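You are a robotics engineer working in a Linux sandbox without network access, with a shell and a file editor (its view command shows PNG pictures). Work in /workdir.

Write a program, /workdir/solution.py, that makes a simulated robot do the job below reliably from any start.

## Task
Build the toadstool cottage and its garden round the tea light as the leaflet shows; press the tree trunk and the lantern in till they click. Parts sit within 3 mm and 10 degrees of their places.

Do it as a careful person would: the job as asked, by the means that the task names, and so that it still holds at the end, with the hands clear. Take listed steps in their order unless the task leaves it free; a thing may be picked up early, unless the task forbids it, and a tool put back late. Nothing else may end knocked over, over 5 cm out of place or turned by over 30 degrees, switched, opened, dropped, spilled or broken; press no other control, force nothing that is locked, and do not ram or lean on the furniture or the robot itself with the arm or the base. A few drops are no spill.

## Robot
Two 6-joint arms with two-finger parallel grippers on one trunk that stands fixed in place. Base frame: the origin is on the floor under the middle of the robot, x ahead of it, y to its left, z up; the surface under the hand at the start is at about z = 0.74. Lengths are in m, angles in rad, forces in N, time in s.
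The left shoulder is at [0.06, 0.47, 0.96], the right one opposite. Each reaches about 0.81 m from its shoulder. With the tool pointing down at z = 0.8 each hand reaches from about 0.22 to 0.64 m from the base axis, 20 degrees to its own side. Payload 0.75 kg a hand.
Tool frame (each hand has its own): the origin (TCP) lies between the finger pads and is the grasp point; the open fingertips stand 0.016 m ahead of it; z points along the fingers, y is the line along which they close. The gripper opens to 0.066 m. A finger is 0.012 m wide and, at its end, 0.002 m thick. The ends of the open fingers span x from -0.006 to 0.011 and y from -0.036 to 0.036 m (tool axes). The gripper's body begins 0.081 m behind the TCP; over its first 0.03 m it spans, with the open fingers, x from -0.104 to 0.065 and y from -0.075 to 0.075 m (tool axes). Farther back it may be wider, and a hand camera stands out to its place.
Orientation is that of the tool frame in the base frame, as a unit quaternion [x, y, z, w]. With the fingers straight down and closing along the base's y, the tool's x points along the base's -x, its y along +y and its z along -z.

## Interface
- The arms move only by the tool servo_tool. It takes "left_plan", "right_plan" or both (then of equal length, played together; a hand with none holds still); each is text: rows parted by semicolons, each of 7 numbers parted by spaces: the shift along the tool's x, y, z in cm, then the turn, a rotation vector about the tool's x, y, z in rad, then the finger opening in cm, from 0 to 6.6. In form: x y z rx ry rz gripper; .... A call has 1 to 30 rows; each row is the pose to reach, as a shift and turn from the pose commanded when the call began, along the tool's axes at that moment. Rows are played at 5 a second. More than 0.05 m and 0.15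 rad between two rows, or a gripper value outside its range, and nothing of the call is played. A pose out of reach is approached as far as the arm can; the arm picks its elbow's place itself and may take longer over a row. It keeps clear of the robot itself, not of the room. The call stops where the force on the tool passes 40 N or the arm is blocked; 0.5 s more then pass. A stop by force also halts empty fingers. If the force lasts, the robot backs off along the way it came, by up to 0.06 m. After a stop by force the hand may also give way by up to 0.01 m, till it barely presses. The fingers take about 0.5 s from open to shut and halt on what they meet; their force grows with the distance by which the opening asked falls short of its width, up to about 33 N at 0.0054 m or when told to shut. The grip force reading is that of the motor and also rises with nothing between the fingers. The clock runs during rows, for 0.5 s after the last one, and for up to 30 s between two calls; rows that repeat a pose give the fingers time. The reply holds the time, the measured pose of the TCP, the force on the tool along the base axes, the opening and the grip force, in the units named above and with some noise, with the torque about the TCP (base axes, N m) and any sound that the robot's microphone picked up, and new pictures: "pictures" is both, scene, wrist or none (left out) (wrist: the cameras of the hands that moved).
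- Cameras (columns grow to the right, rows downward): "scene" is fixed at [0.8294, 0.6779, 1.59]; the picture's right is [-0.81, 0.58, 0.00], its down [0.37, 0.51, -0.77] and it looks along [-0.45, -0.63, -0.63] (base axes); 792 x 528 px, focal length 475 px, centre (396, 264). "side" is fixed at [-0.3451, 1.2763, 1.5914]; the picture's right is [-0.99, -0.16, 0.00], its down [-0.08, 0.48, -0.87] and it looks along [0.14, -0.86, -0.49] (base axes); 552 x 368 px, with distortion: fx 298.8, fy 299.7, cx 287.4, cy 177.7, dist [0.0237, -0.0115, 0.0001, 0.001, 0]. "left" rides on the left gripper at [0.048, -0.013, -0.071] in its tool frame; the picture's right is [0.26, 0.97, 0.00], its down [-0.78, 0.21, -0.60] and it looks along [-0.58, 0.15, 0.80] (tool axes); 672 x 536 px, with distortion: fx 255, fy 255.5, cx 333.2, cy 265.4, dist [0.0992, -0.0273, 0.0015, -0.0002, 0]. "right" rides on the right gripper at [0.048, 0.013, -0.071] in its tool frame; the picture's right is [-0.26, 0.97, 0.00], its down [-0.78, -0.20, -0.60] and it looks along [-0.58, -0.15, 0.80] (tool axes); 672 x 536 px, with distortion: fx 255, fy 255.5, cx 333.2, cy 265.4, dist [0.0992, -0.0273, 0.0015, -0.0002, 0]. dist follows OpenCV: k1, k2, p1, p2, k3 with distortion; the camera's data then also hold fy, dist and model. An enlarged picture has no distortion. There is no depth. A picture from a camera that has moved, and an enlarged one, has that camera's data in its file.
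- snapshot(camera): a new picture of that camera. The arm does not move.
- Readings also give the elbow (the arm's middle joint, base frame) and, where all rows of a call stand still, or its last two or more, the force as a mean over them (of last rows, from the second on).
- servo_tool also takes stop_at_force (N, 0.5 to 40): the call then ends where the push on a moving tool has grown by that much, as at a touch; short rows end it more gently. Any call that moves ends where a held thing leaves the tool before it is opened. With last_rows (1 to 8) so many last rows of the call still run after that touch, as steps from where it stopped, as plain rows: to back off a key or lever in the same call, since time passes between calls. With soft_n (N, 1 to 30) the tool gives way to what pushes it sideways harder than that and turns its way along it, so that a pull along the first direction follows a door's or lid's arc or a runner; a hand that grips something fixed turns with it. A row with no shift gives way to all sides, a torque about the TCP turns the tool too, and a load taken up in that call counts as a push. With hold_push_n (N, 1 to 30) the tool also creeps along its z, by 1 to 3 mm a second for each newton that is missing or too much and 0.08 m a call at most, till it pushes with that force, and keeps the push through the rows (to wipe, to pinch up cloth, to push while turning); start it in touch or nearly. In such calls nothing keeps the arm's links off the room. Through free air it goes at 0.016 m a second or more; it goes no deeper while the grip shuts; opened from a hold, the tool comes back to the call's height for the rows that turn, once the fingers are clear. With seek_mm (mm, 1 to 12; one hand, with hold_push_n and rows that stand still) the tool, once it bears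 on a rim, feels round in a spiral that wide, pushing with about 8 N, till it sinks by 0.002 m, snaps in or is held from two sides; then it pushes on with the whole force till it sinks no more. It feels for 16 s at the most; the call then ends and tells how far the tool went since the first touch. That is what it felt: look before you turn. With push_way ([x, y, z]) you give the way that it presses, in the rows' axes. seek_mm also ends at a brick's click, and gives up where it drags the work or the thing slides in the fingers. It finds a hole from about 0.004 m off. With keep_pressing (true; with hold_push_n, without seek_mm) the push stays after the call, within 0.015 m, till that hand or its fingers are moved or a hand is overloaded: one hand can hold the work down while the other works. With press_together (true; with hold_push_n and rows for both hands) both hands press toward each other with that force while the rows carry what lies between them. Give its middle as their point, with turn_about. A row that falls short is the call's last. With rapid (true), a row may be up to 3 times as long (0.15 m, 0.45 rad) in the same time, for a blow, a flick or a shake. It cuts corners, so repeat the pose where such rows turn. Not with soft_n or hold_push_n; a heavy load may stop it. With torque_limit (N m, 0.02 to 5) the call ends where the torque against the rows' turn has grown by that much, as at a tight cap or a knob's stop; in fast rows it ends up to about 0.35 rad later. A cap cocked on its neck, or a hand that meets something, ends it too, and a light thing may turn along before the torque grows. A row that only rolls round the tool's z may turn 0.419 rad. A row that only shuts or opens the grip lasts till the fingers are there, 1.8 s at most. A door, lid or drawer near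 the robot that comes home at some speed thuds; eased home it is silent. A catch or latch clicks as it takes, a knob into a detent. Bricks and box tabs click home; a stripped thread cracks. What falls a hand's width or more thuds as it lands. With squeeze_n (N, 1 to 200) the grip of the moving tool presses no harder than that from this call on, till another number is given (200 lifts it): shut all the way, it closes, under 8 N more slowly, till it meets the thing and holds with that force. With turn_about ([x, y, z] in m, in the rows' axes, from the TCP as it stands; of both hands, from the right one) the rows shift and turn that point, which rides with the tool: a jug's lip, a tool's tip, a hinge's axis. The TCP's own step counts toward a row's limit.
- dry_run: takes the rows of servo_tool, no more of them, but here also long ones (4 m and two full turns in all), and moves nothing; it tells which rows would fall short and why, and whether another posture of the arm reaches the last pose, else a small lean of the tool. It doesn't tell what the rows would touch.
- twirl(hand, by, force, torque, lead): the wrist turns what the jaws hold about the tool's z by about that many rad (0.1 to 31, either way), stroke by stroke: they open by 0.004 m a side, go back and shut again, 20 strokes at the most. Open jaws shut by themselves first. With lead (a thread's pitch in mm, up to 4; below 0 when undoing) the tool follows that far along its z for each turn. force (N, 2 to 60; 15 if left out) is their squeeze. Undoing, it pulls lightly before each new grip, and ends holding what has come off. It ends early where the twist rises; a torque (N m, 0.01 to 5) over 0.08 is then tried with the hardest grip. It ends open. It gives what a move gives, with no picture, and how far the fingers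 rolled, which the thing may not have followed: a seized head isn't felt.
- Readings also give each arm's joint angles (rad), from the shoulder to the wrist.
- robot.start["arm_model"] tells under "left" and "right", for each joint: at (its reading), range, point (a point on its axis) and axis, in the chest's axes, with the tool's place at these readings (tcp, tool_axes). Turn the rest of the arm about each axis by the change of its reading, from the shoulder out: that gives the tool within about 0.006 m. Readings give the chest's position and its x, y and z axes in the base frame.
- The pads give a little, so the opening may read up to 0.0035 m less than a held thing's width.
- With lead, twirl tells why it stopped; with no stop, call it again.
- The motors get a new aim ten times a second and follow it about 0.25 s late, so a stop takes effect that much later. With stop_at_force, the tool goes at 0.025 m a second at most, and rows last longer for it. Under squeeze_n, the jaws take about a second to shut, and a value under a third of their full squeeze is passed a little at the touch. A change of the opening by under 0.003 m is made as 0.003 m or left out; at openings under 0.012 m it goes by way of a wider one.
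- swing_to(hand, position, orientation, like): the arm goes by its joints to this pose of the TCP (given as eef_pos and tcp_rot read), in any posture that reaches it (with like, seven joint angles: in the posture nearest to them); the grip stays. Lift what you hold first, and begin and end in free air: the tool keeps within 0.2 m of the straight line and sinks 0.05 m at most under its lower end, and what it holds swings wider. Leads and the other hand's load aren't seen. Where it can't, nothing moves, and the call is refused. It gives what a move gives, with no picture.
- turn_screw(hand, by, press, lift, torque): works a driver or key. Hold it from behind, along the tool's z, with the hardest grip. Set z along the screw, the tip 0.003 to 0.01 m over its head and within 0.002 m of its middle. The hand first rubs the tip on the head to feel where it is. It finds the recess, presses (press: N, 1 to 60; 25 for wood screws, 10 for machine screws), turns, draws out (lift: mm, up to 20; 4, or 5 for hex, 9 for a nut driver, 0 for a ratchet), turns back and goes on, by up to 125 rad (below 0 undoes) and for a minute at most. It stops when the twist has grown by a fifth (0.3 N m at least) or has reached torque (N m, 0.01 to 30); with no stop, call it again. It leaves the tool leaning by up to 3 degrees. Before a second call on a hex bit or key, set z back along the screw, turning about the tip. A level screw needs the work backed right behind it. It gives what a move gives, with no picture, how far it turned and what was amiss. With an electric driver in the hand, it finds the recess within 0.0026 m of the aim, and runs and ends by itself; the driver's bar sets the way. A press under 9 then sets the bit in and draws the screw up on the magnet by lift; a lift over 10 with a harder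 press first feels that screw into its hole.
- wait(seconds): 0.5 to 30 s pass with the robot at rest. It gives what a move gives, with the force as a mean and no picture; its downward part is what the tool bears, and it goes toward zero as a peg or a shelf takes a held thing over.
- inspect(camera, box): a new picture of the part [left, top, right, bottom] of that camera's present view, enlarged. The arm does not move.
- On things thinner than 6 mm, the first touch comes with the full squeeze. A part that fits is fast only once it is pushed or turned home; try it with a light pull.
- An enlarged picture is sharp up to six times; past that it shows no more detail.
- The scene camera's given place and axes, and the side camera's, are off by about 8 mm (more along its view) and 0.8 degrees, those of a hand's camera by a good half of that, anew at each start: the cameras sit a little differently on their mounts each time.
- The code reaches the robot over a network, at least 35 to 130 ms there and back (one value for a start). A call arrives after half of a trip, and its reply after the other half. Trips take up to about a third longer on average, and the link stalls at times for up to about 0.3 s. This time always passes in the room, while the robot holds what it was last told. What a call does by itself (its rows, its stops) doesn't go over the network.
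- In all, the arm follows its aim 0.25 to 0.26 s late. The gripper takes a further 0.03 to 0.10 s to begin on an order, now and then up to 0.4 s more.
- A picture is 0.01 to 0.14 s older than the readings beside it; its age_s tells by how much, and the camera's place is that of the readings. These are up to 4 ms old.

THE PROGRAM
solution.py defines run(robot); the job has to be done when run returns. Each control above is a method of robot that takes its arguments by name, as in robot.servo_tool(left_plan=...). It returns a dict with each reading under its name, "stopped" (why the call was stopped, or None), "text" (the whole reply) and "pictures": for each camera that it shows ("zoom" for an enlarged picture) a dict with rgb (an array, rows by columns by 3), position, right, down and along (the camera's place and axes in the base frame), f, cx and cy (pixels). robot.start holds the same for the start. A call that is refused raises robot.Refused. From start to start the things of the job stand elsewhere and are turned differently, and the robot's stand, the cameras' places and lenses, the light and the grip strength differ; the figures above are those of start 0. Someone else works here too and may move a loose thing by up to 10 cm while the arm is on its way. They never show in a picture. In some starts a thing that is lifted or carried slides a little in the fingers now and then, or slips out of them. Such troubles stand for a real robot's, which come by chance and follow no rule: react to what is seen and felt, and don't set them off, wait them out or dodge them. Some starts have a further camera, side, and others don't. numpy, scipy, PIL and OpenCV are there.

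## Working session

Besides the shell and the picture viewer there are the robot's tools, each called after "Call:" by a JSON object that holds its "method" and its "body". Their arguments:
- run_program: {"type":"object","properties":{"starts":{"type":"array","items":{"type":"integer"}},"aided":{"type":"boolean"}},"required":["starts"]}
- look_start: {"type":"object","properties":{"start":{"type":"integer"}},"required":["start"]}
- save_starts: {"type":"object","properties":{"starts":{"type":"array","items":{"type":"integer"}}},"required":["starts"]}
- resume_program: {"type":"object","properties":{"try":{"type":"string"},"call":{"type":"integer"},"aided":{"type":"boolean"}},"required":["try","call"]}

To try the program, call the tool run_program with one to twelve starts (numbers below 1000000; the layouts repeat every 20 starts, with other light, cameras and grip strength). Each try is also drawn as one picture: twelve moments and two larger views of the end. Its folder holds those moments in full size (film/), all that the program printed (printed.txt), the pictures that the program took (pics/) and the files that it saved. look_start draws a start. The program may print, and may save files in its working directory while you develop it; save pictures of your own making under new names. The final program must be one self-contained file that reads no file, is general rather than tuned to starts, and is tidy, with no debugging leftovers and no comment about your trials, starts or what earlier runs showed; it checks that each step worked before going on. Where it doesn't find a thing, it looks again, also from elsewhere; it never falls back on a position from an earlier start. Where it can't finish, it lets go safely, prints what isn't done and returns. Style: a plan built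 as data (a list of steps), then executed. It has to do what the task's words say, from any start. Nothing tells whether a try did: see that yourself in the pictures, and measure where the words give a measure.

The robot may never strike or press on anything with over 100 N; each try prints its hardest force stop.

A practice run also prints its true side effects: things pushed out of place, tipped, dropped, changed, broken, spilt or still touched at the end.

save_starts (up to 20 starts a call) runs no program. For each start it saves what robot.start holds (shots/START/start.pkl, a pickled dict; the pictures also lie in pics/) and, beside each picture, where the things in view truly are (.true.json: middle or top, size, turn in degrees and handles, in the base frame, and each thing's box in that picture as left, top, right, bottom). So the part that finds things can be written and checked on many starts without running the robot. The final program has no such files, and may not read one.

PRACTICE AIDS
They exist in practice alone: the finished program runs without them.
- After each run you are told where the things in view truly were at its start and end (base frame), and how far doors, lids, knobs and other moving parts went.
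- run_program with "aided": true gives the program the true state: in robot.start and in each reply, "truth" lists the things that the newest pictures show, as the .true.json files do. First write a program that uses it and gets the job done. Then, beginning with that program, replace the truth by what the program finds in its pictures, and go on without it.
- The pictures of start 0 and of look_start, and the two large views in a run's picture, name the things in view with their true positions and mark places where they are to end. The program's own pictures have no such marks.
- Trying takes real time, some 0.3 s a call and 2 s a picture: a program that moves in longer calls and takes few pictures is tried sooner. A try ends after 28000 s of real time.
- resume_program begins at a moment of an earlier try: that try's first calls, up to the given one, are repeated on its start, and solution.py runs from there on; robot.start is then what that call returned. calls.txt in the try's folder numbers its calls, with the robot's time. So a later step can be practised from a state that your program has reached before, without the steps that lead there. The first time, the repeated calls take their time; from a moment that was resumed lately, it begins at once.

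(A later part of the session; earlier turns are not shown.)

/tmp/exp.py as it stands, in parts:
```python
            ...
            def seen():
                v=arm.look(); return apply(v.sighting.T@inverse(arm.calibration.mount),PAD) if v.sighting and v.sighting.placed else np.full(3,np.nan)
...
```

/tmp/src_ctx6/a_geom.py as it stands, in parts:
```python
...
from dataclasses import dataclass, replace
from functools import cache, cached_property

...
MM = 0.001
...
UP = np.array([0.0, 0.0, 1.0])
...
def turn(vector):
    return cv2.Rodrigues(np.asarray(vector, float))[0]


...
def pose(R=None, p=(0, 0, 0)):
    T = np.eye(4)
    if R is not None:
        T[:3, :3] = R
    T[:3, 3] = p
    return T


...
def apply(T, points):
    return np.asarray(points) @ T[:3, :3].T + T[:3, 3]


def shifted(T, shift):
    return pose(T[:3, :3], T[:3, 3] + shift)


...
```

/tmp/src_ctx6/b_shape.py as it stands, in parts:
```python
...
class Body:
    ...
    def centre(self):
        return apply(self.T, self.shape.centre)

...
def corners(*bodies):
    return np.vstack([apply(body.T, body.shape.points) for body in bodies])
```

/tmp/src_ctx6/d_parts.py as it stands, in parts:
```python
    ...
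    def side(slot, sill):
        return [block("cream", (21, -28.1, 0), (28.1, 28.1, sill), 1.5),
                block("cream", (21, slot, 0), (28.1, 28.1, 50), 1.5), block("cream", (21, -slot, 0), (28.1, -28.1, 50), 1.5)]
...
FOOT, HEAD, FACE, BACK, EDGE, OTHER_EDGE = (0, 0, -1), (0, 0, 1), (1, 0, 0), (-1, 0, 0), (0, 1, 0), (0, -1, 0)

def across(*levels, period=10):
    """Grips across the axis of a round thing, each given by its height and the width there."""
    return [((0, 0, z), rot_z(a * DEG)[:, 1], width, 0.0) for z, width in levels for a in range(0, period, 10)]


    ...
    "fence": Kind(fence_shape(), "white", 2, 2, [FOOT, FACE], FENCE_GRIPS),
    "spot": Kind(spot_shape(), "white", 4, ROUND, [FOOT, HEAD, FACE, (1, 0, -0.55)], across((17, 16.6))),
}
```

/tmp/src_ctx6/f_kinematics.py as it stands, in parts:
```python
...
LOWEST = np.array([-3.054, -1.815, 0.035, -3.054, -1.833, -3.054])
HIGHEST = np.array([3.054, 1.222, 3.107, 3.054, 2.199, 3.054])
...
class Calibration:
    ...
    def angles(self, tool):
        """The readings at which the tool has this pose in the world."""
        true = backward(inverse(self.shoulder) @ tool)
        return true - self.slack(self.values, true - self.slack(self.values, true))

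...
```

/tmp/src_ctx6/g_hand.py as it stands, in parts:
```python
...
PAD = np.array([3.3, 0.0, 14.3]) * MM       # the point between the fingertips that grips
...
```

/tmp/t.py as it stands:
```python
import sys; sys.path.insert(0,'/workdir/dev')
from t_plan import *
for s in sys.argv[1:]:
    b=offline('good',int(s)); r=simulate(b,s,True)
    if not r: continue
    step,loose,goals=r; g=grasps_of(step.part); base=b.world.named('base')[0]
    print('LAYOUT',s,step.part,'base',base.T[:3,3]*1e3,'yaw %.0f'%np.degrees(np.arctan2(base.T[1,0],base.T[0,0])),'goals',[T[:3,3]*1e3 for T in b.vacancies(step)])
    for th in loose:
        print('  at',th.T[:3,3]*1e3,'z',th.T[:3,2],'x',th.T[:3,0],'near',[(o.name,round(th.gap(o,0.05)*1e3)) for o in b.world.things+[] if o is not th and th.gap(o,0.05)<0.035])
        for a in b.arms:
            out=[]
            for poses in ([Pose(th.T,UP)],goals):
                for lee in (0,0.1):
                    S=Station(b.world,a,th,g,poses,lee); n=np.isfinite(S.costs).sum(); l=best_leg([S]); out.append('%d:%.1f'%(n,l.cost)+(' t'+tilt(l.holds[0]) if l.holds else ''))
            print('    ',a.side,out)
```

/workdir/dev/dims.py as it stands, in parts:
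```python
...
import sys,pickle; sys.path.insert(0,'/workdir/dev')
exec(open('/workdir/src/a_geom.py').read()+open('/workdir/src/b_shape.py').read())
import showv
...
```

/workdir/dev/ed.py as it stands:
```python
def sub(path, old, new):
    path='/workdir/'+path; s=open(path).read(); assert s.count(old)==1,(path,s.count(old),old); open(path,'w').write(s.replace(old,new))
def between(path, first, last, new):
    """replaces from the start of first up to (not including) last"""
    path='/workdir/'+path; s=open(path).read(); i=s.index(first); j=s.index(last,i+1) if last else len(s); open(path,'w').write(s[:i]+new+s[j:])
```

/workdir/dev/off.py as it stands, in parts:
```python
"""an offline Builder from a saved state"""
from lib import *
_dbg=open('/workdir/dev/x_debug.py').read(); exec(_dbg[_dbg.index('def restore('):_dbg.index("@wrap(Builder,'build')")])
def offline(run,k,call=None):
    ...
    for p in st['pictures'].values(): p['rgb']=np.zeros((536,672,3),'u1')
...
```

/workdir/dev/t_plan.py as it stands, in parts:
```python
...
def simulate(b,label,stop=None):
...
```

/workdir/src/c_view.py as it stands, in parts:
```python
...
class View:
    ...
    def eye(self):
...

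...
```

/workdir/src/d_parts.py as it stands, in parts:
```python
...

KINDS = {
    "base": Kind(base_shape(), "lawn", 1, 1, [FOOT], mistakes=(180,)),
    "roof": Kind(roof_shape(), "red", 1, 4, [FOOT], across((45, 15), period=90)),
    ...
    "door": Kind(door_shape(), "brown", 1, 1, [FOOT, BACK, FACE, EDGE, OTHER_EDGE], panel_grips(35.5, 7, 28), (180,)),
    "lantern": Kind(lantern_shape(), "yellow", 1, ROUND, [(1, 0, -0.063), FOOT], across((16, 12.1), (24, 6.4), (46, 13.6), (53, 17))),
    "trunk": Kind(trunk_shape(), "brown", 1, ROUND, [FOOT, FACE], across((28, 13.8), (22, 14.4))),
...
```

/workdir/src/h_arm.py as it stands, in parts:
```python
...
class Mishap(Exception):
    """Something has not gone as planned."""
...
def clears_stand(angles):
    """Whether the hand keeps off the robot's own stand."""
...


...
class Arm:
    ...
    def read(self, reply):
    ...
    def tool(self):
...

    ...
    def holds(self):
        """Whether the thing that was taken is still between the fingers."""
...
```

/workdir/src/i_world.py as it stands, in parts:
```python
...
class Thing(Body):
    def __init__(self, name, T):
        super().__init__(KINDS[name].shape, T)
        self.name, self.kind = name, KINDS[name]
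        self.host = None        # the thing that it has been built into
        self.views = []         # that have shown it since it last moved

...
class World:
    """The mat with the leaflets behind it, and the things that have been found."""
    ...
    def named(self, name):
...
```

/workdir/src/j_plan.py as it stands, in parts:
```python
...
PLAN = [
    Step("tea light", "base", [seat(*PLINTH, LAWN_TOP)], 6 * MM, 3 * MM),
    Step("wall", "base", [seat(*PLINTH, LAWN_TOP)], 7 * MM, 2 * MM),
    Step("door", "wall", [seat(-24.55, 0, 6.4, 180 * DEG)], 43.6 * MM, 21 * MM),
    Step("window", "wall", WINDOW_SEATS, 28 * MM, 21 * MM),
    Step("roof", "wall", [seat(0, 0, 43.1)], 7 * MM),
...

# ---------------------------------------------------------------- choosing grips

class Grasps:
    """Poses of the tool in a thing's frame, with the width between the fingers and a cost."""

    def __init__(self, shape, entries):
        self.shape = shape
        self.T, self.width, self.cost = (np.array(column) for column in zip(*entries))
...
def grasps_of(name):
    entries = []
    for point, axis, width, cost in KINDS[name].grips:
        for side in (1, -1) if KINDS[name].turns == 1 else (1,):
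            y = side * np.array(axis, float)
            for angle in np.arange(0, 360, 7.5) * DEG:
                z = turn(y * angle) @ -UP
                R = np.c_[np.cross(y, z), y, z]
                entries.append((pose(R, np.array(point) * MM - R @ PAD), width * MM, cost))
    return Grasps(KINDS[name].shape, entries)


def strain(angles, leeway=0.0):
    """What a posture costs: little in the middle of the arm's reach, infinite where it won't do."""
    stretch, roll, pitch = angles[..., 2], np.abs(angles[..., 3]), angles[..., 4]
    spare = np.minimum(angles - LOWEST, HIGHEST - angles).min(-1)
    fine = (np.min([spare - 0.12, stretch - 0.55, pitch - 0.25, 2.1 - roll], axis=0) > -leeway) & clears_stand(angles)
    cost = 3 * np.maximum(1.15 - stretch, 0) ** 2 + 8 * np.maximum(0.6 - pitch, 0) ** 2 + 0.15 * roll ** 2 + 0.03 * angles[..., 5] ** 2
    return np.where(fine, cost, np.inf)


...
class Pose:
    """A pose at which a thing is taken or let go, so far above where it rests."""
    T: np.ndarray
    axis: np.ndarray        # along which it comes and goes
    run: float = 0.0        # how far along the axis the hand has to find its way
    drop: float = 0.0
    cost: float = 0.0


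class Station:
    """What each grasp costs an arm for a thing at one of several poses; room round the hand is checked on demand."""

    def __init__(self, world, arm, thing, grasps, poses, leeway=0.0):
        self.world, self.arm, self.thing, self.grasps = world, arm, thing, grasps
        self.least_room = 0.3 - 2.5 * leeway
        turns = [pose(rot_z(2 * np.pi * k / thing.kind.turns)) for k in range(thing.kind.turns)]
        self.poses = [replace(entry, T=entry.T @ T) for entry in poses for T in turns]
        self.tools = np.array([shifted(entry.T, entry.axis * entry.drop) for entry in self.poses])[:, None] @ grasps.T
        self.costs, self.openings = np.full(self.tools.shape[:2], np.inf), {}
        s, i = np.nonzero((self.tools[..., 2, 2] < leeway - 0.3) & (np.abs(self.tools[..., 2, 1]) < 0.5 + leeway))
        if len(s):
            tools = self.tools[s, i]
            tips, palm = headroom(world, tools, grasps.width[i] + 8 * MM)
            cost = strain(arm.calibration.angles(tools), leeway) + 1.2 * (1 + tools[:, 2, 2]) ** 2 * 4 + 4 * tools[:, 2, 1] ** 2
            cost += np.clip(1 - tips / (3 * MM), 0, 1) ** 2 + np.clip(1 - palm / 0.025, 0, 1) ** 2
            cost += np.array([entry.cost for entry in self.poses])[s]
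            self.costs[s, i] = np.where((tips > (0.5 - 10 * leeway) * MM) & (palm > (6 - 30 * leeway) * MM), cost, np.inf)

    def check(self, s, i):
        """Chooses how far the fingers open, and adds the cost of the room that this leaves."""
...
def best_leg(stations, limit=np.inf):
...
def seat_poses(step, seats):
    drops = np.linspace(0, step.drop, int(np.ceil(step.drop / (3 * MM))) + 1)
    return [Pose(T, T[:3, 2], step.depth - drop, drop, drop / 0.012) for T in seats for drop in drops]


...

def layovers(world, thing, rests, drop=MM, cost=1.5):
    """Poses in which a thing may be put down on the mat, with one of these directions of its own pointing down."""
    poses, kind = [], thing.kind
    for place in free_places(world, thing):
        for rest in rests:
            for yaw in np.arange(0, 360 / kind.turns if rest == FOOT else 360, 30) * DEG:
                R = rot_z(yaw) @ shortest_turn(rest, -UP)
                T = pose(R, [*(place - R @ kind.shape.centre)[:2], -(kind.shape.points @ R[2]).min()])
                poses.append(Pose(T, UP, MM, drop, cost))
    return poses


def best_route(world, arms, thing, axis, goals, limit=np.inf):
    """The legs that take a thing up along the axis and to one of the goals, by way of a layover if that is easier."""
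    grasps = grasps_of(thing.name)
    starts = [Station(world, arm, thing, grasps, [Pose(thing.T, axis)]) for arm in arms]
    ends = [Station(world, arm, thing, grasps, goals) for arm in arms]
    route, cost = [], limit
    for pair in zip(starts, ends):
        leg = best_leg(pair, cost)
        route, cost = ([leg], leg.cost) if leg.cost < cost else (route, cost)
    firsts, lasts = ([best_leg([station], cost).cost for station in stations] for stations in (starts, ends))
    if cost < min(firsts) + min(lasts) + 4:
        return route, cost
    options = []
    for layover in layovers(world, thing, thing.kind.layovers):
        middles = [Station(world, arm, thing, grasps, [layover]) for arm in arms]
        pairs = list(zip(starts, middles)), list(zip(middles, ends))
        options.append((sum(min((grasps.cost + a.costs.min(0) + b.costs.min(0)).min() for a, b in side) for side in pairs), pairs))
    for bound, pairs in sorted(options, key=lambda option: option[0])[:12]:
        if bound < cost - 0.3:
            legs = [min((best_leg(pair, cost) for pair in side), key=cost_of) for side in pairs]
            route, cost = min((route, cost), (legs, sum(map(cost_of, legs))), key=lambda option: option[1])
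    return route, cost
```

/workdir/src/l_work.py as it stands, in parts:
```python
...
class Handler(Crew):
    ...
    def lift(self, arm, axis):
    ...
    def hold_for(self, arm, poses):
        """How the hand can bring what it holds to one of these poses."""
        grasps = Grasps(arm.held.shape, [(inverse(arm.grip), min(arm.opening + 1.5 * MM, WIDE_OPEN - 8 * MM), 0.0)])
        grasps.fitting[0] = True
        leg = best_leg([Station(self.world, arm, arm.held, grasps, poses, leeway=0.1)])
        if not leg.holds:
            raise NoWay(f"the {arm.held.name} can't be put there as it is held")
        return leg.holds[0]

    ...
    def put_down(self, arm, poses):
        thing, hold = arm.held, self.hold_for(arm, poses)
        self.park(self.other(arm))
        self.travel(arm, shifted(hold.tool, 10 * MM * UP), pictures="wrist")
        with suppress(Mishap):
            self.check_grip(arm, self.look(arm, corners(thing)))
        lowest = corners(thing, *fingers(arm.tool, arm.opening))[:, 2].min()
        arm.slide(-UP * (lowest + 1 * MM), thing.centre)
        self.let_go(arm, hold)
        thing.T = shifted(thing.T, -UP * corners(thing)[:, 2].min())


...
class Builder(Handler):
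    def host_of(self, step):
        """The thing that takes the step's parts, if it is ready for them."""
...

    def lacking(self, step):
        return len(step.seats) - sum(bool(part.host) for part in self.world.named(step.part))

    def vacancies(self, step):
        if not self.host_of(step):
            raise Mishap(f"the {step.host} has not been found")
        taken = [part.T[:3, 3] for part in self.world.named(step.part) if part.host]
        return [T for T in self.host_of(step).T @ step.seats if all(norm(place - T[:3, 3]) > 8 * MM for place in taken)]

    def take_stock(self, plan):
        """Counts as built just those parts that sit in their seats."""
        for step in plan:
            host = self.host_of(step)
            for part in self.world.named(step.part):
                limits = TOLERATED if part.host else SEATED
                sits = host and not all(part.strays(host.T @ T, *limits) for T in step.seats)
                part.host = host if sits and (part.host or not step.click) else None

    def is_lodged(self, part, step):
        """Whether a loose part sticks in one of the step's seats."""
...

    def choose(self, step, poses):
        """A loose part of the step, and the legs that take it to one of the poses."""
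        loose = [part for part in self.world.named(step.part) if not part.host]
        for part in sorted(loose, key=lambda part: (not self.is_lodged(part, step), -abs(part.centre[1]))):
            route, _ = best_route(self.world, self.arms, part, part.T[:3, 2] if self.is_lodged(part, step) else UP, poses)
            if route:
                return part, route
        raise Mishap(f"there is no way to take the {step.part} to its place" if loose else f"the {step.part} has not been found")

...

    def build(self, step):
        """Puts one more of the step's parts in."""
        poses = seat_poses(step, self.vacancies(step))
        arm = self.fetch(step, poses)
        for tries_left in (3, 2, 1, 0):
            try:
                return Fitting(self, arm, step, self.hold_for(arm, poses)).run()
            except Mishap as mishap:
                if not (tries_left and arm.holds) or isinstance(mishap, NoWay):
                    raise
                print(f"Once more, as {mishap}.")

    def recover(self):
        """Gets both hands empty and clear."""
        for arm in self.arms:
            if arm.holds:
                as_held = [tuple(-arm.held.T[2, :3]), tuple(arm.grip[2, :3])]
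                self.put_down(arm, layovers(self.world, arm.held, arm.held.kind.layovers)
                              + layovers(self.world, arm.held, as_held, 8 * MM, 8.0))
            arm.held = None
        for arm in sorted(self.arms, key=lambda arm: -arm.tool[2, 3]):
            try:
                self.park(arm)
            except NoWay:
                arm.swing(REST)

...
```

```bash
cd /workdir && cat > /tmp/t2.py <<'E'
import sys; sys.path.insert(0,'/workdir/dev')
from t_plan import *
b=offline('good',2); step,loose,goals=simulate(b,'2',True); g=grasps_of('window'); a=b.arms[1]
S=Station(b.world,a,loose[0],g,goals,0.1); seen=set()
for s,i in zip(*np.nonzero(np.isfinite(S.costs))):
    if S.poses[s].drop in (0,0.012,0.021) or abs(S.poses[s].drop-0.012)<1e-6:
        c0=S.costs[s,i]; S.check(s,i); t=S.tools[s,i]
        key=(round(S.poses[s].drop*1e3),round(np.degrees(np.arccos(-t[2,2]))),t[2,0]>0,round(apply(t,PAD)[0]*1e3),round(g.width[i]*1e3))
        if key not in seen: seen.add(key); print(key,'%.1f %.1f'%(c0,S.costs[s,i]),a.calibration.angles(t))
E
dev/py /tmp/t2.py | sort | head -50
```

```text
(0, 45, np.True_, 586, 14) 1.6 inf [ 0.9   1.2   0.56 -0.71  0.98 -1.9 ]
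(0, 52, np.False_, 586, 14) 1.6 inf [ 0.92  1.16  0.69 -0.92  0.89  1.44]
(0, 52, np.False_, 592, 14) 1.7 inf [ 0.91  1.19  0.64 -0.91  0.9   1.41]
(0, 52, np.True_, 586, 14) 1.5 inf [ 0.92  1.16  0.72 -0.94  0.88 -1.67]
(0, 52, np.True_, 592, 14) 1.6 inf [ 0.91  1.18  0.67 -0.92  0.89 -1.71]
(0, 60, np.False_, 586, 14) 1.9 inf [ 0.94  1.15  0.79 -1.16  0.86  1.67]
(0, 60, np.False_, 592, 14) 1.9 inf [ 0.93  1.17  0.75 -1.15  0.86  1.64]
(0, 60, np.False_, 598, 14) 2.1 inf [ 0.92  1.19  0.71 -1.13  0.86  1.61]
(0, 60, np.True_, 586, 14) 2.0 inf [ 0.94  1.15  0.81 -1.18  0.85 -1.45]
(0, 60, np.True_, 592, 14) 2.1 inf [ 0.94  1.17  0.77 -1.16  0.85 -1.48]
(0, 60, np.True_, 598, 14) 2.2 inf [ 0.93  1.19  0.73 -1.14  0.85 -1.51]
(0, 67, np.False_, 586, 14) 2.5 inf [ 0.96  1.17  0.85 -1.39  0.87  1.87]
(0, 67, np.False_, 592, 14) 2.6 inf [ 0.95  1.19  0.81 -1.38  0.87  1.85]
(12, 45, np.False_, 586, 14) 2.8 3.0 [ 0.89  1.2   0.5  -0.68  1.02  1.19]
(12, 45, np.True_, 586, 14) 2.6 3.9 [ 0.9   1.18  0.56 -0.7   0.99 -1.91]
(12, 52, np.False_, 586, 14) 2.5 3.2 [ 0.92  1.14  0.69 -0.91  0.9   1.42]
(12, 52, np.False_, 592, 14) 2.7 2.7 [ 0.91  1.16  0.64 -0.89  0.91  1.39]
(12, 52, np.False_, 598, 14) 2.9 2.9 [ 0.9   1.19  0.58 -0.87  0.92  1.35]
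(12, 52, np.True_, 586, 14) 2.5 7.0 [ 0.92  1.13  0.72 -0.93  0.89 -1.69]
(12, 52, np.True_, 592, 14) 2.6 4.0 [ 0.91  1.16  0.68 -0.91  0.9  -1.72]
(12, 52, np.True_, 598, 14) 2.8 2.9 [ 0.91  1.18  0.62 -0.89  0.91 -1.76]
(12, 60, np.False_, 586, 14) 2.8 6.2 [ 0.94  1.13  0.8  -1.15  0.86  1.65]
(12, 60, np.False_, 592, 14) 2.9 3.5 [ 0.93  1.15  0.76 -1.13  0.86  1.62]
(12, 60, np.False_, 598, 14) 3.0 3.1 [ 0.92  1.17  0.72 -1.12  0.87  1.59]
(12, 60, np.True_, 586, 14) 2.8 inf [ 0.94  1.13  0.82 -1.17  0.86 -1.47]
(12, 60, np.True_, 592, 14) 2.9 inf [ 0.94  1.15  0.78 -1.15  0.86 -1.5 ]
(12, 60, np.True_, 598, 14) 3.0 inf [ 0.93  1.17  0.74 -1.13  0.86 -1.53]
(12, 67, np.False_, 586, 14) 3.5 inf [ 0.96  1.14  0.86 -1.38  0.87  1.86]
(12, 67, np.False_, 592, 14) 3.5 inf [ 0.95  1.16  0.82 -1.36  0.87  1.83]
(12, 67, np.False_, 598, 14) 3.6 6.2 [ 0.94  1.18  0.79 -1.35  0.87  1.8 ]
(12, 67, np.True_, 586, 14) 3.8 inf [ 0.96  1.15  0.87 -1.39  0.88 -1.27]
(12, 67, np.True_, 592, 14) 3.9 inf [ 0.95  1.16  0.83 -1.38  0.87 -1.29]
(12, 67, np.True_, 598, 14) 4.0 inf [ 0.94  1.18  0.8  -1.36  0.87 -1.32]
(12, 75, np.False_, 586, 14) 4.3 inf [ 0.97  1.18  0.88 -1.58  0.93  2.03]
(12, 75, np.False_, 592, 14) 4.4 inf [ 0.96  1.19  0.85 -1.57  0.92  2.01]
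(21, 45, np.False_, 586, 14) 3.6 3.6 [ 0.89  1.19  0.49 -0.68  1.03  1.18]
(21, 45, np.True_, 586, 14) 3.4 3.4 [ 0.9   1.17  0.55 -0.69  1.   -1.93]
(21, 52, np.False_, 586, 14) 3.3 3.3 [ 0.92  1.12  0.69 -0.9   0.91  1.4 ]
(21, 52, np.False_, 592, 14) 3.4 3.4 [ 0.91  1.15  0.64 -0.88  0.92  1.37]
(21, 52, np.False_, 598, 14) 3.6 3.6 [ 0.9   1.18  0.58 -0.87  0.93  1.34]
(21, 52, np.True_, 586, 14) 3.2 3.2 [ 0.92  1.12  0.73 -0.92  0.9  -1.71]
(21, 52, np.True_, 592, 14) 3.4 3.4 [ 0.91  1.14  0.68 -0.9   0.91 -1.74]
(21, 52, np.True_, 598, 14) 3.5 3.5 [ 0.91  1.17  0.62 -0.88  0.92 -1.77]
(21, 60, np.False_, 586, 14) 3.6 3.6 [ 0.94  1.11  0.81 -1.14  0.87  1.63]
(21, 60, np.False_, 592, 14) 3.7 3.7 [ 0.93  1.13  0.76 -1.12  0.87  1.6 ]
(21, 60, np.False_, 598, 14) 3.8 3.8 [ 0.92  1.15  0.72 -1.11  0.87  1.57]
(21, 60, np.True_, 586, 14) 3.5 3.8 [ 0.94  1.11  0.82 -1.16  0.86 -1.49]
(21, 60, np.True_, 592, 14) 3.6 3.7 [ 0.94  1.13  0.78 -1.14  0.86 -1.51]
(21, 60, np.True_, 598, 14) 3.7 3.7 [ 0.93  1.15  0.74 -1.12  0.87 -1.54]
(21, 67, np.False_, 586, 14) 4.2 4.2 [ 0.96  1.12  0.87 -1.37  0.88  1.84]
```

```bash
cd /workdir && python3 - <<'E'
import sys; sys.path.insert(0,'/workdir/dev')
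from ed import *
P='src/j_plan.py'
between(P,'def strain(','    cost = 3 *','''def strain(angles, leeway=0.0):
    """What a posture costs: little in the middle of the arm's reach, infinite where it won't do."""
    stretch, roll, pitch = angles[..., 2], np.abs(angles[..., 3]), angles[..., 4]
    fine = (np.minimum(angles - LOWEST, HIGHEST - angles) > SPARE_TRAVEL * (1 - 0.7 * leeway)).all(-1) & clears_stand(angles)
    fine &= (stretch > 0.55 - 0.15 * leeway) & (pitch > 0.25 - 0.1 * leeway) & (roll < 2.1 + 0.3 * leeway)
''')
sub(P,'''choosing grips

''','''choosing grips
# A leeway from 0 to 1 gives up more and more of the margins that a plan should have.

SPARE_TRAVEL = np.array([0.12, 0.055, 0.12, 0.12, 0.12, 0.12])      # of each joint


''')
sub(P,'0.3 - 2.5 * leeway','0.3 - 0.25 * leeway')
sub(P,'(self.tools[..., 2, 2] < leeway - 0.3) & (np.abs(self.tools[..., 2, 1]) < 0.5 + leeway))','(self.tools[..., 2, 2] < 0.1 * leeway - 0.3) & (np.abs(self.tools[..., 2, 1]) < 0.5 + 0.1 * leeway))')
sub(P,'(tips > (0.5 - 10 * leeway) * MM) & (palm > (6 - 30 * leeway) * MM)','(tips > (0.5 - leeway) * MM) & (palm > (6 - 3 * leeway) * MM)')
sub(P,'''    cost: float = 0.0


class Station''','''    cost: float = 0.0
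    final: bool = False     # whether it is the thing's seat


class Station''')
sub(P,'drop, drop / 0.012) for T','drop, drop / 0.012, True) for T')
between(P,'def best_route(',None,'''def resting_poses(world, thing):
    """Poses in which a thing may be put down, though it may need another layover from there."""
    others = [rest for rest in thing.kind.rests if rest not in (FOOT, *thing.kind.layovers)]
    return layovers(world, thing, thing.kind.layovers) + layovers(world, thing, others, cost=5.0)


def direct_leg(world, arms, thing, stops, leeway):
    """The best leg by either arm through one pose of each of the stops."""
    return min((best_leg([Station(world, arm, thing, grasps_of(thing.name), poses, leeway) for poses in stops]) for arm in arms), key=cost_of)


def first_leg(world, arms, thing, start, goals, leeway):
    """The leg that takes a thing from the start to one of the goals, or to a layover if that makes it easier."""
    grasps = grasps_of(thing.name)
    starts, ends = ([Station(world, arm, thing, grasps, poses, leeway) for arm in arms] for poses in ([start], goals))
    best = min(map(best_leg, zip(starts, ends)), key=cost_of)
    if best.cost <= 4 + sum(min(best_leg([station], best.cost).cost for station in stations) for stations in (starts, ends)):
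        return best
    options = []
    for layover in layovers(world, thing, thing.kind.layovers):
        middles = [Station(world, arm, thing, grasps, [layover], leeway) for arm in arms]
        pairs = list(zip(starts, middles)), list(zip(middles, ends))
        options.append((sum(min((grasps.cost + a.costs.min(0) + b.costs.min(0)).min() for a, b in side) for side in pairs), pairs))
    for bound, pairs in sorted(options, key=lambda option: option[0])[:12]:
        if bound < best.cost - 0.3:
            there, on = (min((best_leg(pair, best.cost) for pair in side), key=cost_of) for side in pairs)
            best = min(best, replace(there, cost=there.cost + on.cost), key=cost_of)
    return best
''')
W='src/l_work.py'
sub(W,'leeway=0.1)])','leeway=1.0)])')
between(W,'    def lacking(','    def vacancies(','''    def loose(self, step):
        return [part for part in self.world.named(step.part) if not part.host]

    def lacking(self, step):
        return len(step.seats) - sum(bool(part.host) for part in self.world.named(step.part))

''')
between(W,'    def choose(','    def build(','''    def start_of(self, part, step):
        return Pose(part.T, part.T[:3, 2] if self.is_lodged(part, step) else UP)

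    def choose(self, step, poses):
        """A loose part of the step, and the leg that takes it to one of the poses or on the way there."""
        loose = sorted(self.loose(step), key=lambda part: (not self.is_lodged(part, step), -abs(part.centre[1])))
        for leeway, by_stages, part in product((0.0, 0.5), (False, True), loose):
            start = self.start_of(part, step)
            leg = (direct_leg(self.world, self.arms, part, [[start], resting_poses(self.world, part)], leeway) if by_stages
                   else first_leg(self.world, self.arms, part, start, poses, leeway))
            if leg.holds and not (by_stages and part.staged):
                part.staged |= by_stages
                return part, leg
        raise Mishap(f"there is no way to take the {step.part} to its place" if loose else f"the {step.part} has not been found")

    def fetch(self, step, poses):
        """Takes a loose part of the step into a hand that can bring it to one of the poses, and gives that arm."""
        for _ in range(6):
            part, leg = self.choose(step, poses)
            arm, (start, end) = leg.arm, leg.holds
            with suppress(Surprise):
                self.grasp(arm, part, start)
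                if step.click and self.is_lodged(part, step):
                    return arm
                self.lift(arm, start.pose.axis)
                if end.pose.final:
                    return arm
                self.put_down(arm, [end.pose])
        raise Mishap(f"the {step.part} can't be taken in the right way")

    def gather(self, plan):
        """Moves those parts to freer places that the growing cottage would shut off."""
        future = World(self.world.mat, self.world.leaflets)
        future.things = list(self.world.things)
        for step in plan:
            for part in self.loose(step):
                start = [Pose(part.T, UP)]
                later = direct_leg(future, self.arms, part, [start], 0.0).cost
                if later > 3 and later > 2.5 + direct_leg(self.world, self.arms, part, [start], 0.5).cost:
                    leg = direct_leg(self.world, self.arms, part, [start, resting_poses(self.world, part)], 0.5)
                    if leg.holds and not part.staged:
                        self.grasp(leg.arm, part, leg.holds[0])
                        self.lift(leg.arm, UP)
                        self.put_down(leg.arm, [leg.holds[1].pose])
                        part.staged = True
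            if future.named(step.host):
                future.things += [Thing(step.part, T) for T in future.named(step.host)[-1].T @ step.seats]

''')
sub(W,'''                    return
                for step in plan:''','''                    return
                self.gather(plan)
                for step in plan:''')
sub(W,'''self.put_down(arm, layovers(self.world, arm.held, arm.held.kind.layovers)
                              + layovers(self.world, arm.held, as_held, 8 * MM, 8.0))''','''self.put_down(arm, resting_poses(self.world, arm.held) + layovers(self.world, arm.held, as_held, 8 * MM, 9.0))''')
sub('src/i_world.py','''        self.views = []         # that''','''        self.staged = False     # whether it has been moved just to get at it
        self.views = []         # that''')
sub('src/a_geom.py','from functools import','from itertools import product\nfrom functools import')
E
head -16 src/a_geom.py
cat > dev/t_plan.py <<'E'
# t_plan.py [layout ...]: plans the whole job on surveyed worlds
from off import *
def tilt(h): return '%.0f%s'%(np.degrees(np.arccos(-h.tool[2,2])),'' if h.tool[2,0]<=0.02 else 'u')
def simulate(b,label,stop=None,brief=2.9):
    line=[]; t0=time.time(); W=b.world
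    def grasp(arm,part,hold): arm.part=part; line.append('GATHER %s %s%s'%(part.name,arm.side[0].upper(),tilt(hold)))
    b.grasp=grasp; b.lift=lambda *a:0; b.put_down=lambda arm,poses:setattr(arm.part,'T',poses[0].T)
    b.gather(PLAN); line.append('[%.0fs]'%(time.time()-t0))
    for step in PLAN:
        n=0
        while b.lacking(step):
            t1=time.time(); seats=b.vacancies(step); goals=seat_poses(step,seats); n+=1
            try:
                if n>10: raise Mishap()
                th,l=b.choose(step,goals); h=l.holds[-1]; th.T=h.pose.T
                if l.cost>brief or not h.pose.final: line.append(f"{step.part[:4]}:{l.cost:.1f}{l.arm.side[0].upper()}{tilt(l.holds[0])}>{tilt(h)}"+('~' if not h.pose.final else f"d{h.pose.drop*1e3:.0f}" if h.pose.drop else '')+(f"[{time.time()-t1:.0f}s]" if time.time()-t1>6 else ''))
                if not h.pose.final: continue
            except Mishap as e:
                loose=b.loose(step)
                if stop and loose: return step,loose,goals
                line.append(step.part.upper()+(':NONE' if loose else ':MISSING'))
                if not loose: loose=[Thing(step.part,np.eye(4))]; W.things.append(loose[0])
                th=loose[0]; th.T=seats[0]
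            th.host=b.host_of(step)
    print(label,'%.0fs'%(time.time()-t0),' '.join(line))
if __name__=='__main__':
    for s in sys.argv[1:]: simulate(offline('good',int(s)),s)
E
(dev/py dev/t_plan.py 0 1 2 3 4 5 6 7 8 9 > /tmp/p1.txt 2>&1 &  dev/py dev/t_plan.py 10 11 12 13 14 15 16 17 18 19 > /tmp/p2.txt 2>&1; wait); cat /tmp/p1.txt /tmp/p2.txt
```

```text
from contextlib import suppress
from dataclasses import dataclass, replace
from itertools import product
from functools import cache, cached_property

import cv2
import numpy as np
from scipy import ndimage
from scipy.spatial import ConvexHull
from scipy.spatial.transform import Rotation

MM = 0.001
DEG = np.pi / 180
UP = np.array([0.0, 0.0, 1.0])


0 16s [1s] larg:3.3L8>8~ fenc:8.9R46u>45~ fenc:3.7L52>38u
1 11s [0s] wind:4.9L39>52ud21 larg:3.0L8>8~ smal:3.0L8>8~
2 14s GATHER spot L8 [1s] door:5.7R30>30~ wind:6.7R8u>8u~ wind:3.7R53>52d12 SPOT:NONE larg:3.7L15>15~ smal:3.6L15>15~ fenc:8.8R47u>45~ fenc:3.6L52>37u
3 15s [0s] door:4.1L37>38d21 larg:3.2L13u>30ud18[6s] fenc:9.4R46u>45~ fenc:4.4L60>30u lant:4.2R6u>4u~
4 15s [0s] fenc:9.3R46u>45~ fenc:4.2L60>30u
5 17s [0s] larg:3.2L0>0~ fenc:8.9R46u>45~ fenc:3.6L38u>52
6 16s [0s] door:5.2R38>37d21 larg:3.2L8>8~ fenc:8.9R46u>45~ fenc:3.5L52>37u
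7 18s GATHER spot L37 [1s] wall:3.4L9>22~ fenc:9.3R46u>45~ fenc:4.1L45>45ud3
8 13s [0s] fenc:8.8R46u>45~ fenc:3.4L38u>52
9 12s [0s] wind:4.2R53>52d15 spot:5.1L60>54d3 spot:5.9L38>24u~ larg:3.8L15>15~ smal:3.6L15>15~ fenc:8.9R47u>45~ fenc:3.7L52>38u lant:5.2R24>19u~
10 12s [1s] fenc:9.1R39u>52~ fenc:3.7L52>37u
11 12s [1s] larg:3.0L15>15~ smal:3.0L8>8~ lant:4.4R8>4~
12 24s GATHER lantern R34 [2s] spot:4.6L45>28d3 larg:4.5L37>38~ fenc:9.0R46u>45~ fenc:7.1R0>0~ fenc:7.1R0>0~ fenc:7.1R0>0~ fenc:7.1R0>0~ fenc:7.1R0>0~ fenc:7.1R0>0~ fenc:7.1R0>0~ fenc:7.1R0>0~ FENCE:NONE
13 20s [0s] larg:3.6L0>0~ fenc:9.0R46u>45~ fenc:3.7L52>37u lant:3.2R45>60u
14 15s [0s] smal:3.8L52>52d3 fenc:8.8R46u>45~ fenc:3.2L38u>52 lant:4.4R4>4u~
15 25s [1s] WALL:MISSING wind:3.0R31>30d6 spot:4.9R37>24u~ larg:3.4L8>22~ fenc:9.1R46u>45~ fenc:3.8L38u>52 LANTERN:NONE
16 18s [0s] door:3.1L9>8 wind:3.4R8u>8u~ fenc:9.3R46u>45~ fenc:7.6L0>0~ fenc:7.6L0>0~ fenc:7.6L0>0~ fenc:7.6L0>0~ fenc:7.6L0>0~ fenc:7.6L0>0~ fenc:7.6L0>0~ fenc:7.6L0>0~ FENCE:NONE
17 16s [0s] wind:4.0R7>8~ fenc:9.4R46u>45~ fenc:4.4L60>30u
18 17s [0s] larg:3.2L0>0~ fenc:9.0R46u>45~ fenc:3.7L52>38u lant:4.1R11u>4~
19 15s [0s] wind:6.7L23>22~ wind:5.5R30>60ud21 fenc:9.5R46u>45~ fenc:4.4L60>30u
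```

```bash
cd /workdir && python3 - <<'E'
import sys; sys.path.insert(0,'/workdir/dev')
from ed import *
P='src/j_plan.py'
sub('src/a_geom.py','from itertools import product\nfrom functools import cache, cached_property','from functools import cache, cached_property\nfrom itertools import product')
sub(P,'''        middles = [Station(world, arm, thing, grasps, [layover], leeway) for arm in arms]
''','''        middles = [Station(world, arm, thing, grasps, [replace(layover, cost=1.5 + thing.moves)], leeway) for arm in arms]
''')
sub(P,'def layovers(world, thing, rests, drop=MM, cost=1.5):','def layovers(world, thing, rests, drop=0.0, cost=0.0):')
sub(P,'others, cost=5.0)','others, cost=3.5)')
sub(P,'''                z = turn(y * angle) @ -UP
''','''                z = turn(y * angle) @ (FACE if y[2] else FOOT)
''')
sub('src/d_parts.py','''[(1, 0, -0.063), FOOT], across((16, 12.1), (24, 6.4), (46, 13.6), (53, 17))),''','''[(1, 0, -0.063), FOOT], LANTERN_GRIPS),''')
sub('src/d_parts.py','''
KINDS = {''','''LANTERN_GRIPS = across((15, 12.1), (24, 6.4), (46, 13.6)) + [((0, 0, 28.6), HEAD, 57.2, 1.5)]

KINDS = {''')
sub('src/i_world.py','''        self.staged = False     # whether it has been moved just to get at it
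''','''        self.moves = 0          # how often it has been put down on the mat
''')
W='src/l_work.py'
between(W,'        for leeway, by_stages','        raise Mishap(f"there is no way to take','''        for leeway, by_stages, part in product((0.0, 0.5, 0.9), (False, True), loose):
            start, leeway = self.start_of(part, step), max(leeway, 0.5 * bool(part.moves))
            leg = (direct_leg(self.world, self.arms, part, [[start], resting_poses(self.world, part)], leeway) if by_stages
                   else first_leg(self.world, self.arms, part, start, poses, leeway))
            if leg.holds and not (by_stages and part.moves > 2 * leeway):
                return part, leg
''')
sub(W,'if leg.holds and not part.staged:','if leg.holds and part.moves < 2:')
sub(W,'''                        part.staged = True
''','')
sub(W,'''        thing.T = shifted(thing.T, -UP * corners(thing)[:, 2].min())
''','''        thing.T, thing.moves = shifted(thing.T, -UP * corners(thing)[:, 2].min()), thing.moves + 1
''')
sub(W,'as_held, 8 * MM, 9.0))','as_held, 8 * MM, 7.0))')
T='dev/t_plan.py'
sub(T,"lambda arm,poses:setattr(arm.part,'T',poses[0].T)","lambda arm,poses:(setattr(arm.part,'T',poses[0].T),setattr(arm.part,'moves',1))")
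sub(T,"if not h.pose.final: continue","if not h.pose.final: th.moves+=1; continue")
E
(dev/py dev/t_plan.py 2 12 4 9 > /tmp/p1.txt 2>&1 &  dev/py dev/t_plan.py 15 16 19 7 > /tmp/p2.txt 2>&1; wait); cat /tmp/p1.txt /tmp/p2.txt; sed -i 's/for lee in (0,0.1)/for lee in (0,0.5,1)/' /tmp/t.py; dev/py /tmp/t.py 2
```

```text
2 25s GATHER spot L8 [1s] door:5.7R30>30~ wind:6.7R8u>8u~ wind:3.7R53>52d12 spot:4.4L0>0~ SPOT:NONE larg:3.8L15>15~ smal:3.7L15>15~ fenc:9.5R47u>45~ fenc:3.6L52>37u lant:0.0R5u>4u~ lant:3.2R11u>75
12 25s GATHER lantern R34 [2s] spot:4.6L45>28d3 larg:4.7L37>38~ fenc:9.7R54>38u~ fenc:3.8L52>37u lant:3.5L11u>75[6s]
4 24s [0s] fenc:10.0R46u>45~ fenc:4.2L52>37u lant:0.1R10u>11u~ lant:3.4R11u>75
9 17s [0s] wind:4.2R53>52d15 spot:5.1L60>54d3 spot:5.9L38>24u~ larg:3.8L15>15~ smal:3.7L15>15~ fenc:9.6R47u>45~ fenc:3.7L52>38u lant:1.1R24>19~ lant:3.3R11u>75
15 46s [2s] WALL:MISSING wind:3.0R31>30d6 spot:4.9R37>24u~ larg:3.4L8>22~ fenc:9.8R46u>45~ fenc:3.7L38u>52 LANTERN:NONE
16 21s [0s] door:3.1L9>8 wind:3.4R8u>8u~ fenc:2.7R46u>45~ fenc:10.2L0>0~ fenc:4.1L45>45u lant:0.1R11u>4~ lant:3.2R11u>75
19 23s [0s] wind:5.2L23>22~ wind:5.5R30>60ud21 fenc:10.3R46u>45~ fenc:4.3L45>45u lant:0.0R6u>4u~ lant:3.2R11u>75
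7 33s GATHER spot L37 [1s] wall:3.4L9>22~ fenc:9.9R46u>45~ fenc:3.8L45>45u lant:0.0R3u>4u~[8s] lant:3.5R11u>75[8s]
LAYOUT 2 spot base [579.9    0.05   0.07] yaw 0 goals [array([613.9 ,  24.12,  79.44])]
  at [510.  144.   20.1] z [-0.  0. -1.] x [-0.98  0.22  0.  ] near []
     left ['34:0.5 t0', '102:0.5 t0', '160:0.5 t0', '100:2.3 t54', '120:2.3 t54', '143:2.3 t54']
     right ['0:inf', '0:inf', '0:inf', '50:inf', '61:inf', '82:inf']
```

```bash
cd /workdir && python3 - <<'E'
import sys; sys.path.insert(0,'/workdir/dev')
from ed import *
P='src/j_plan.py'
sub('src/d_parts.py','across((15, 12.1), (24, 6.4), (46, 13.6)) + [((0, 0, 28.6), HEAD, 57.2, 1.5)]','across((16, 12.1), (24, 6.4), (46, 13.6), (53, 17)) + [((0, 0, 28.6), axis, 57.2, 1.5) for axis in (HEAD, FOOT)]')
between(P,'def resting_poses(','def direct_leg(','''def resting_poses(world, thing):
    """Poses in which a thing may be put down, the better ways first."""
    others = [rest for rest in thing.kind.rests if rest not in (FOOT, *thing.kind.layovers)]
    return layovers(world, thing, thing.kind.layovers), layovers(world, thing, others, cost=3.5)


''')
between(P,'    options = []\n    for layover in layovers',None,'''    for poses in resting_poses(world, thing):
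        options = []
        for layover in poses:
            middles = [Station(world, arm, thing, grasps, [replace(layover, cost=1.5 + thing.moves)], leeway) for arm in arms]
            pairs = list(zip(starts, middles)), list(zip(middles, ends))
            options.append((sum(min((grasps.cost + a.costs.min(0) + b.costs.min(0)).min() for a, b in side) for side in pairs), pairs))
        for bound, pairs in sorted(options, key=lambda option: option[0])[:12]:
            if bound < best.cost - 0.3:
                there, on = (min((best_leg(pair, best.cost) for pair in side), key=cost_of) for side in pairs)
                best = min(best, replace(there, cost=there.cost + on.cost), key=cost_of)
        if best.holds:
            break
    return best
''')
sub(P,'''def direct_leg(world, arms, thing, stops, leeway):
    """The best leg by either arm through one pose of each of the stops."""
    return min(''','''def direct_leg(world, arms, thing, stops, leeway):
    """The best leg by either arm through one pose of each of the stops."""
    return min(''')
W='src/l_work.py'
s=open('/workdir/'+W).read()
s=s.replace('resting_poses(self.world, part)]','sum(resting_poses(self.world, part), [])]').replace('resting_poses(self.world, arm.held) + layovers(self.world, arm.held, as_held, 8 * MM, 7.0))','sum(resting_poses(self.world, arm.held), layovers(self.world, arm.held, as_held, 8 * MM, 7.0)))')
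open('/workdir/'+W,'w').write(s)
E
(dev/py dev/t_plan.py 2 12 4 9 > /tmp/p1.txt 2>&1 &  dev/py dev/t_plan.py 15 16 19 7 > /tmp/p2.txt 2>&1; wait); cat /tmp/p1.txt /tmp/p2.txt
```

```text
2 26s GATHER spot L8 [1s] door:5.7R30>30~ wind:6.7R8u>8u~ wind:3.7R53>52d12 spot:4.4L0>0~ SPOT:NONE larg:3.8L15>15~ smal:3.7L15>15~ fenc:9.5R47u>45~ fenc:3.6L52>37u
12 20s GATHER lantern R34 [3s] spot:4.6L45>28d3 larg:4.7L37>38~ fenc:9.7R54>38u~ fenc:3.8L52>37u
4 14s [0s] fenc:10.0R46u>45~ fenc:4.2L52>37u
9 13s [0s] wind:4.2R53>52d15 spot:5.1L60>54d3 spot:5.9L38>24u~ larg:3.8L15>15~ smal:3.7L15>15~ fenc:9.6R47u>45~ fenc:3.7L52>38u lant:5.2R24>19u~
15 37s [3s] WALL:MISSING wind:3.0R31>30d6 spot:4.9R37>24u~ larg:3.4L8>22~ fenc:9.8R46u>45~ fenc:3.7L38u>52 lant:9.2R33>34~[10s]
16 12s [0s] door:3.1L9>8 wind:3.4R8u>8u~ fenc:2.7R46u>45~ fenc:10.2L0>0~ fenc:4.1L45>45u
19 18s [0s] wind:9.4L15>15~ wind:4.6L45>45ud21 fenc:10.3R46u>45~ fenc:4.3L45>45u
7 17s GATHER spot L37 [1s] wall:3.4L9>22~ fenc:9.9R46u>45~ fenc:3.8L45>45u
```

```bash
cd /workdir && python3 - <<'E'
import sys; sys.path.insert(0,'/workdir/dev')
from ed import *
D='src/d_parts.py'
sub(D,'''def across(*levels, period=10):''','''def across(*levels, period=10, cost=0.0):''')
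sub(D,'''width, 0.0) for z, width in levels''','''width, cost) for z, width in levels''')
sub(D,'''(1, 0, -0.55)], across((17, 16.6))),''','''(1, 0, -0.55)], SPOT_GRIPS),''')
sub(D,'''
KINDS = {''','''SPOT_GRIPS = across((17, 16.6)) + across((14, 16.6), cost=0.5) + across((6, 3.9), cost=1.5)

KINDS = {''')
E
(dev/py dev/t_plan.py 2 9 > /tmp/p1.txt 2>&1 &  dev/py dev/t_plan.py 15 7 > /tmp/p2.txt 2>&1; wait); cat /tmp/p1.txt /tmp/p2.txt; dev/go
```

```text
2 17s [1s] door:6.0R30>30~ wind:6.7R8u>8u~ wind:3.7R53>52d12 spot:8.1L38u>52~ larg:3.8L15>15~ smal:3.7L15>15~ fenc:9.5R47u>45~ fenc:3.6L52>37u
9 18s [0s] wind:4.2R53>52d15 spot:5.1L60>54d3 spot:5.9L38>24u~ larg:3.8L15>15~ smal:3.7L15>15~ fenc:9.6R47u>45~ fenc:3.7L52>38u lant:5.2R24>19u~
15 38s [3s] WALL:MISSING wind:3.0R31>30d6 spot:4.9R37>24u~ larg:3.4L8>22~ fenc:9.8R46u>45~ fenc:3.7L38u>52 lant:9.2R33>34~[10s]
7 22s GATHER spot L37 [3s] wall:3.4L9>22~ fenc:9.9R46u>45~ fenc:3.8L45>45u
2453 lines
```

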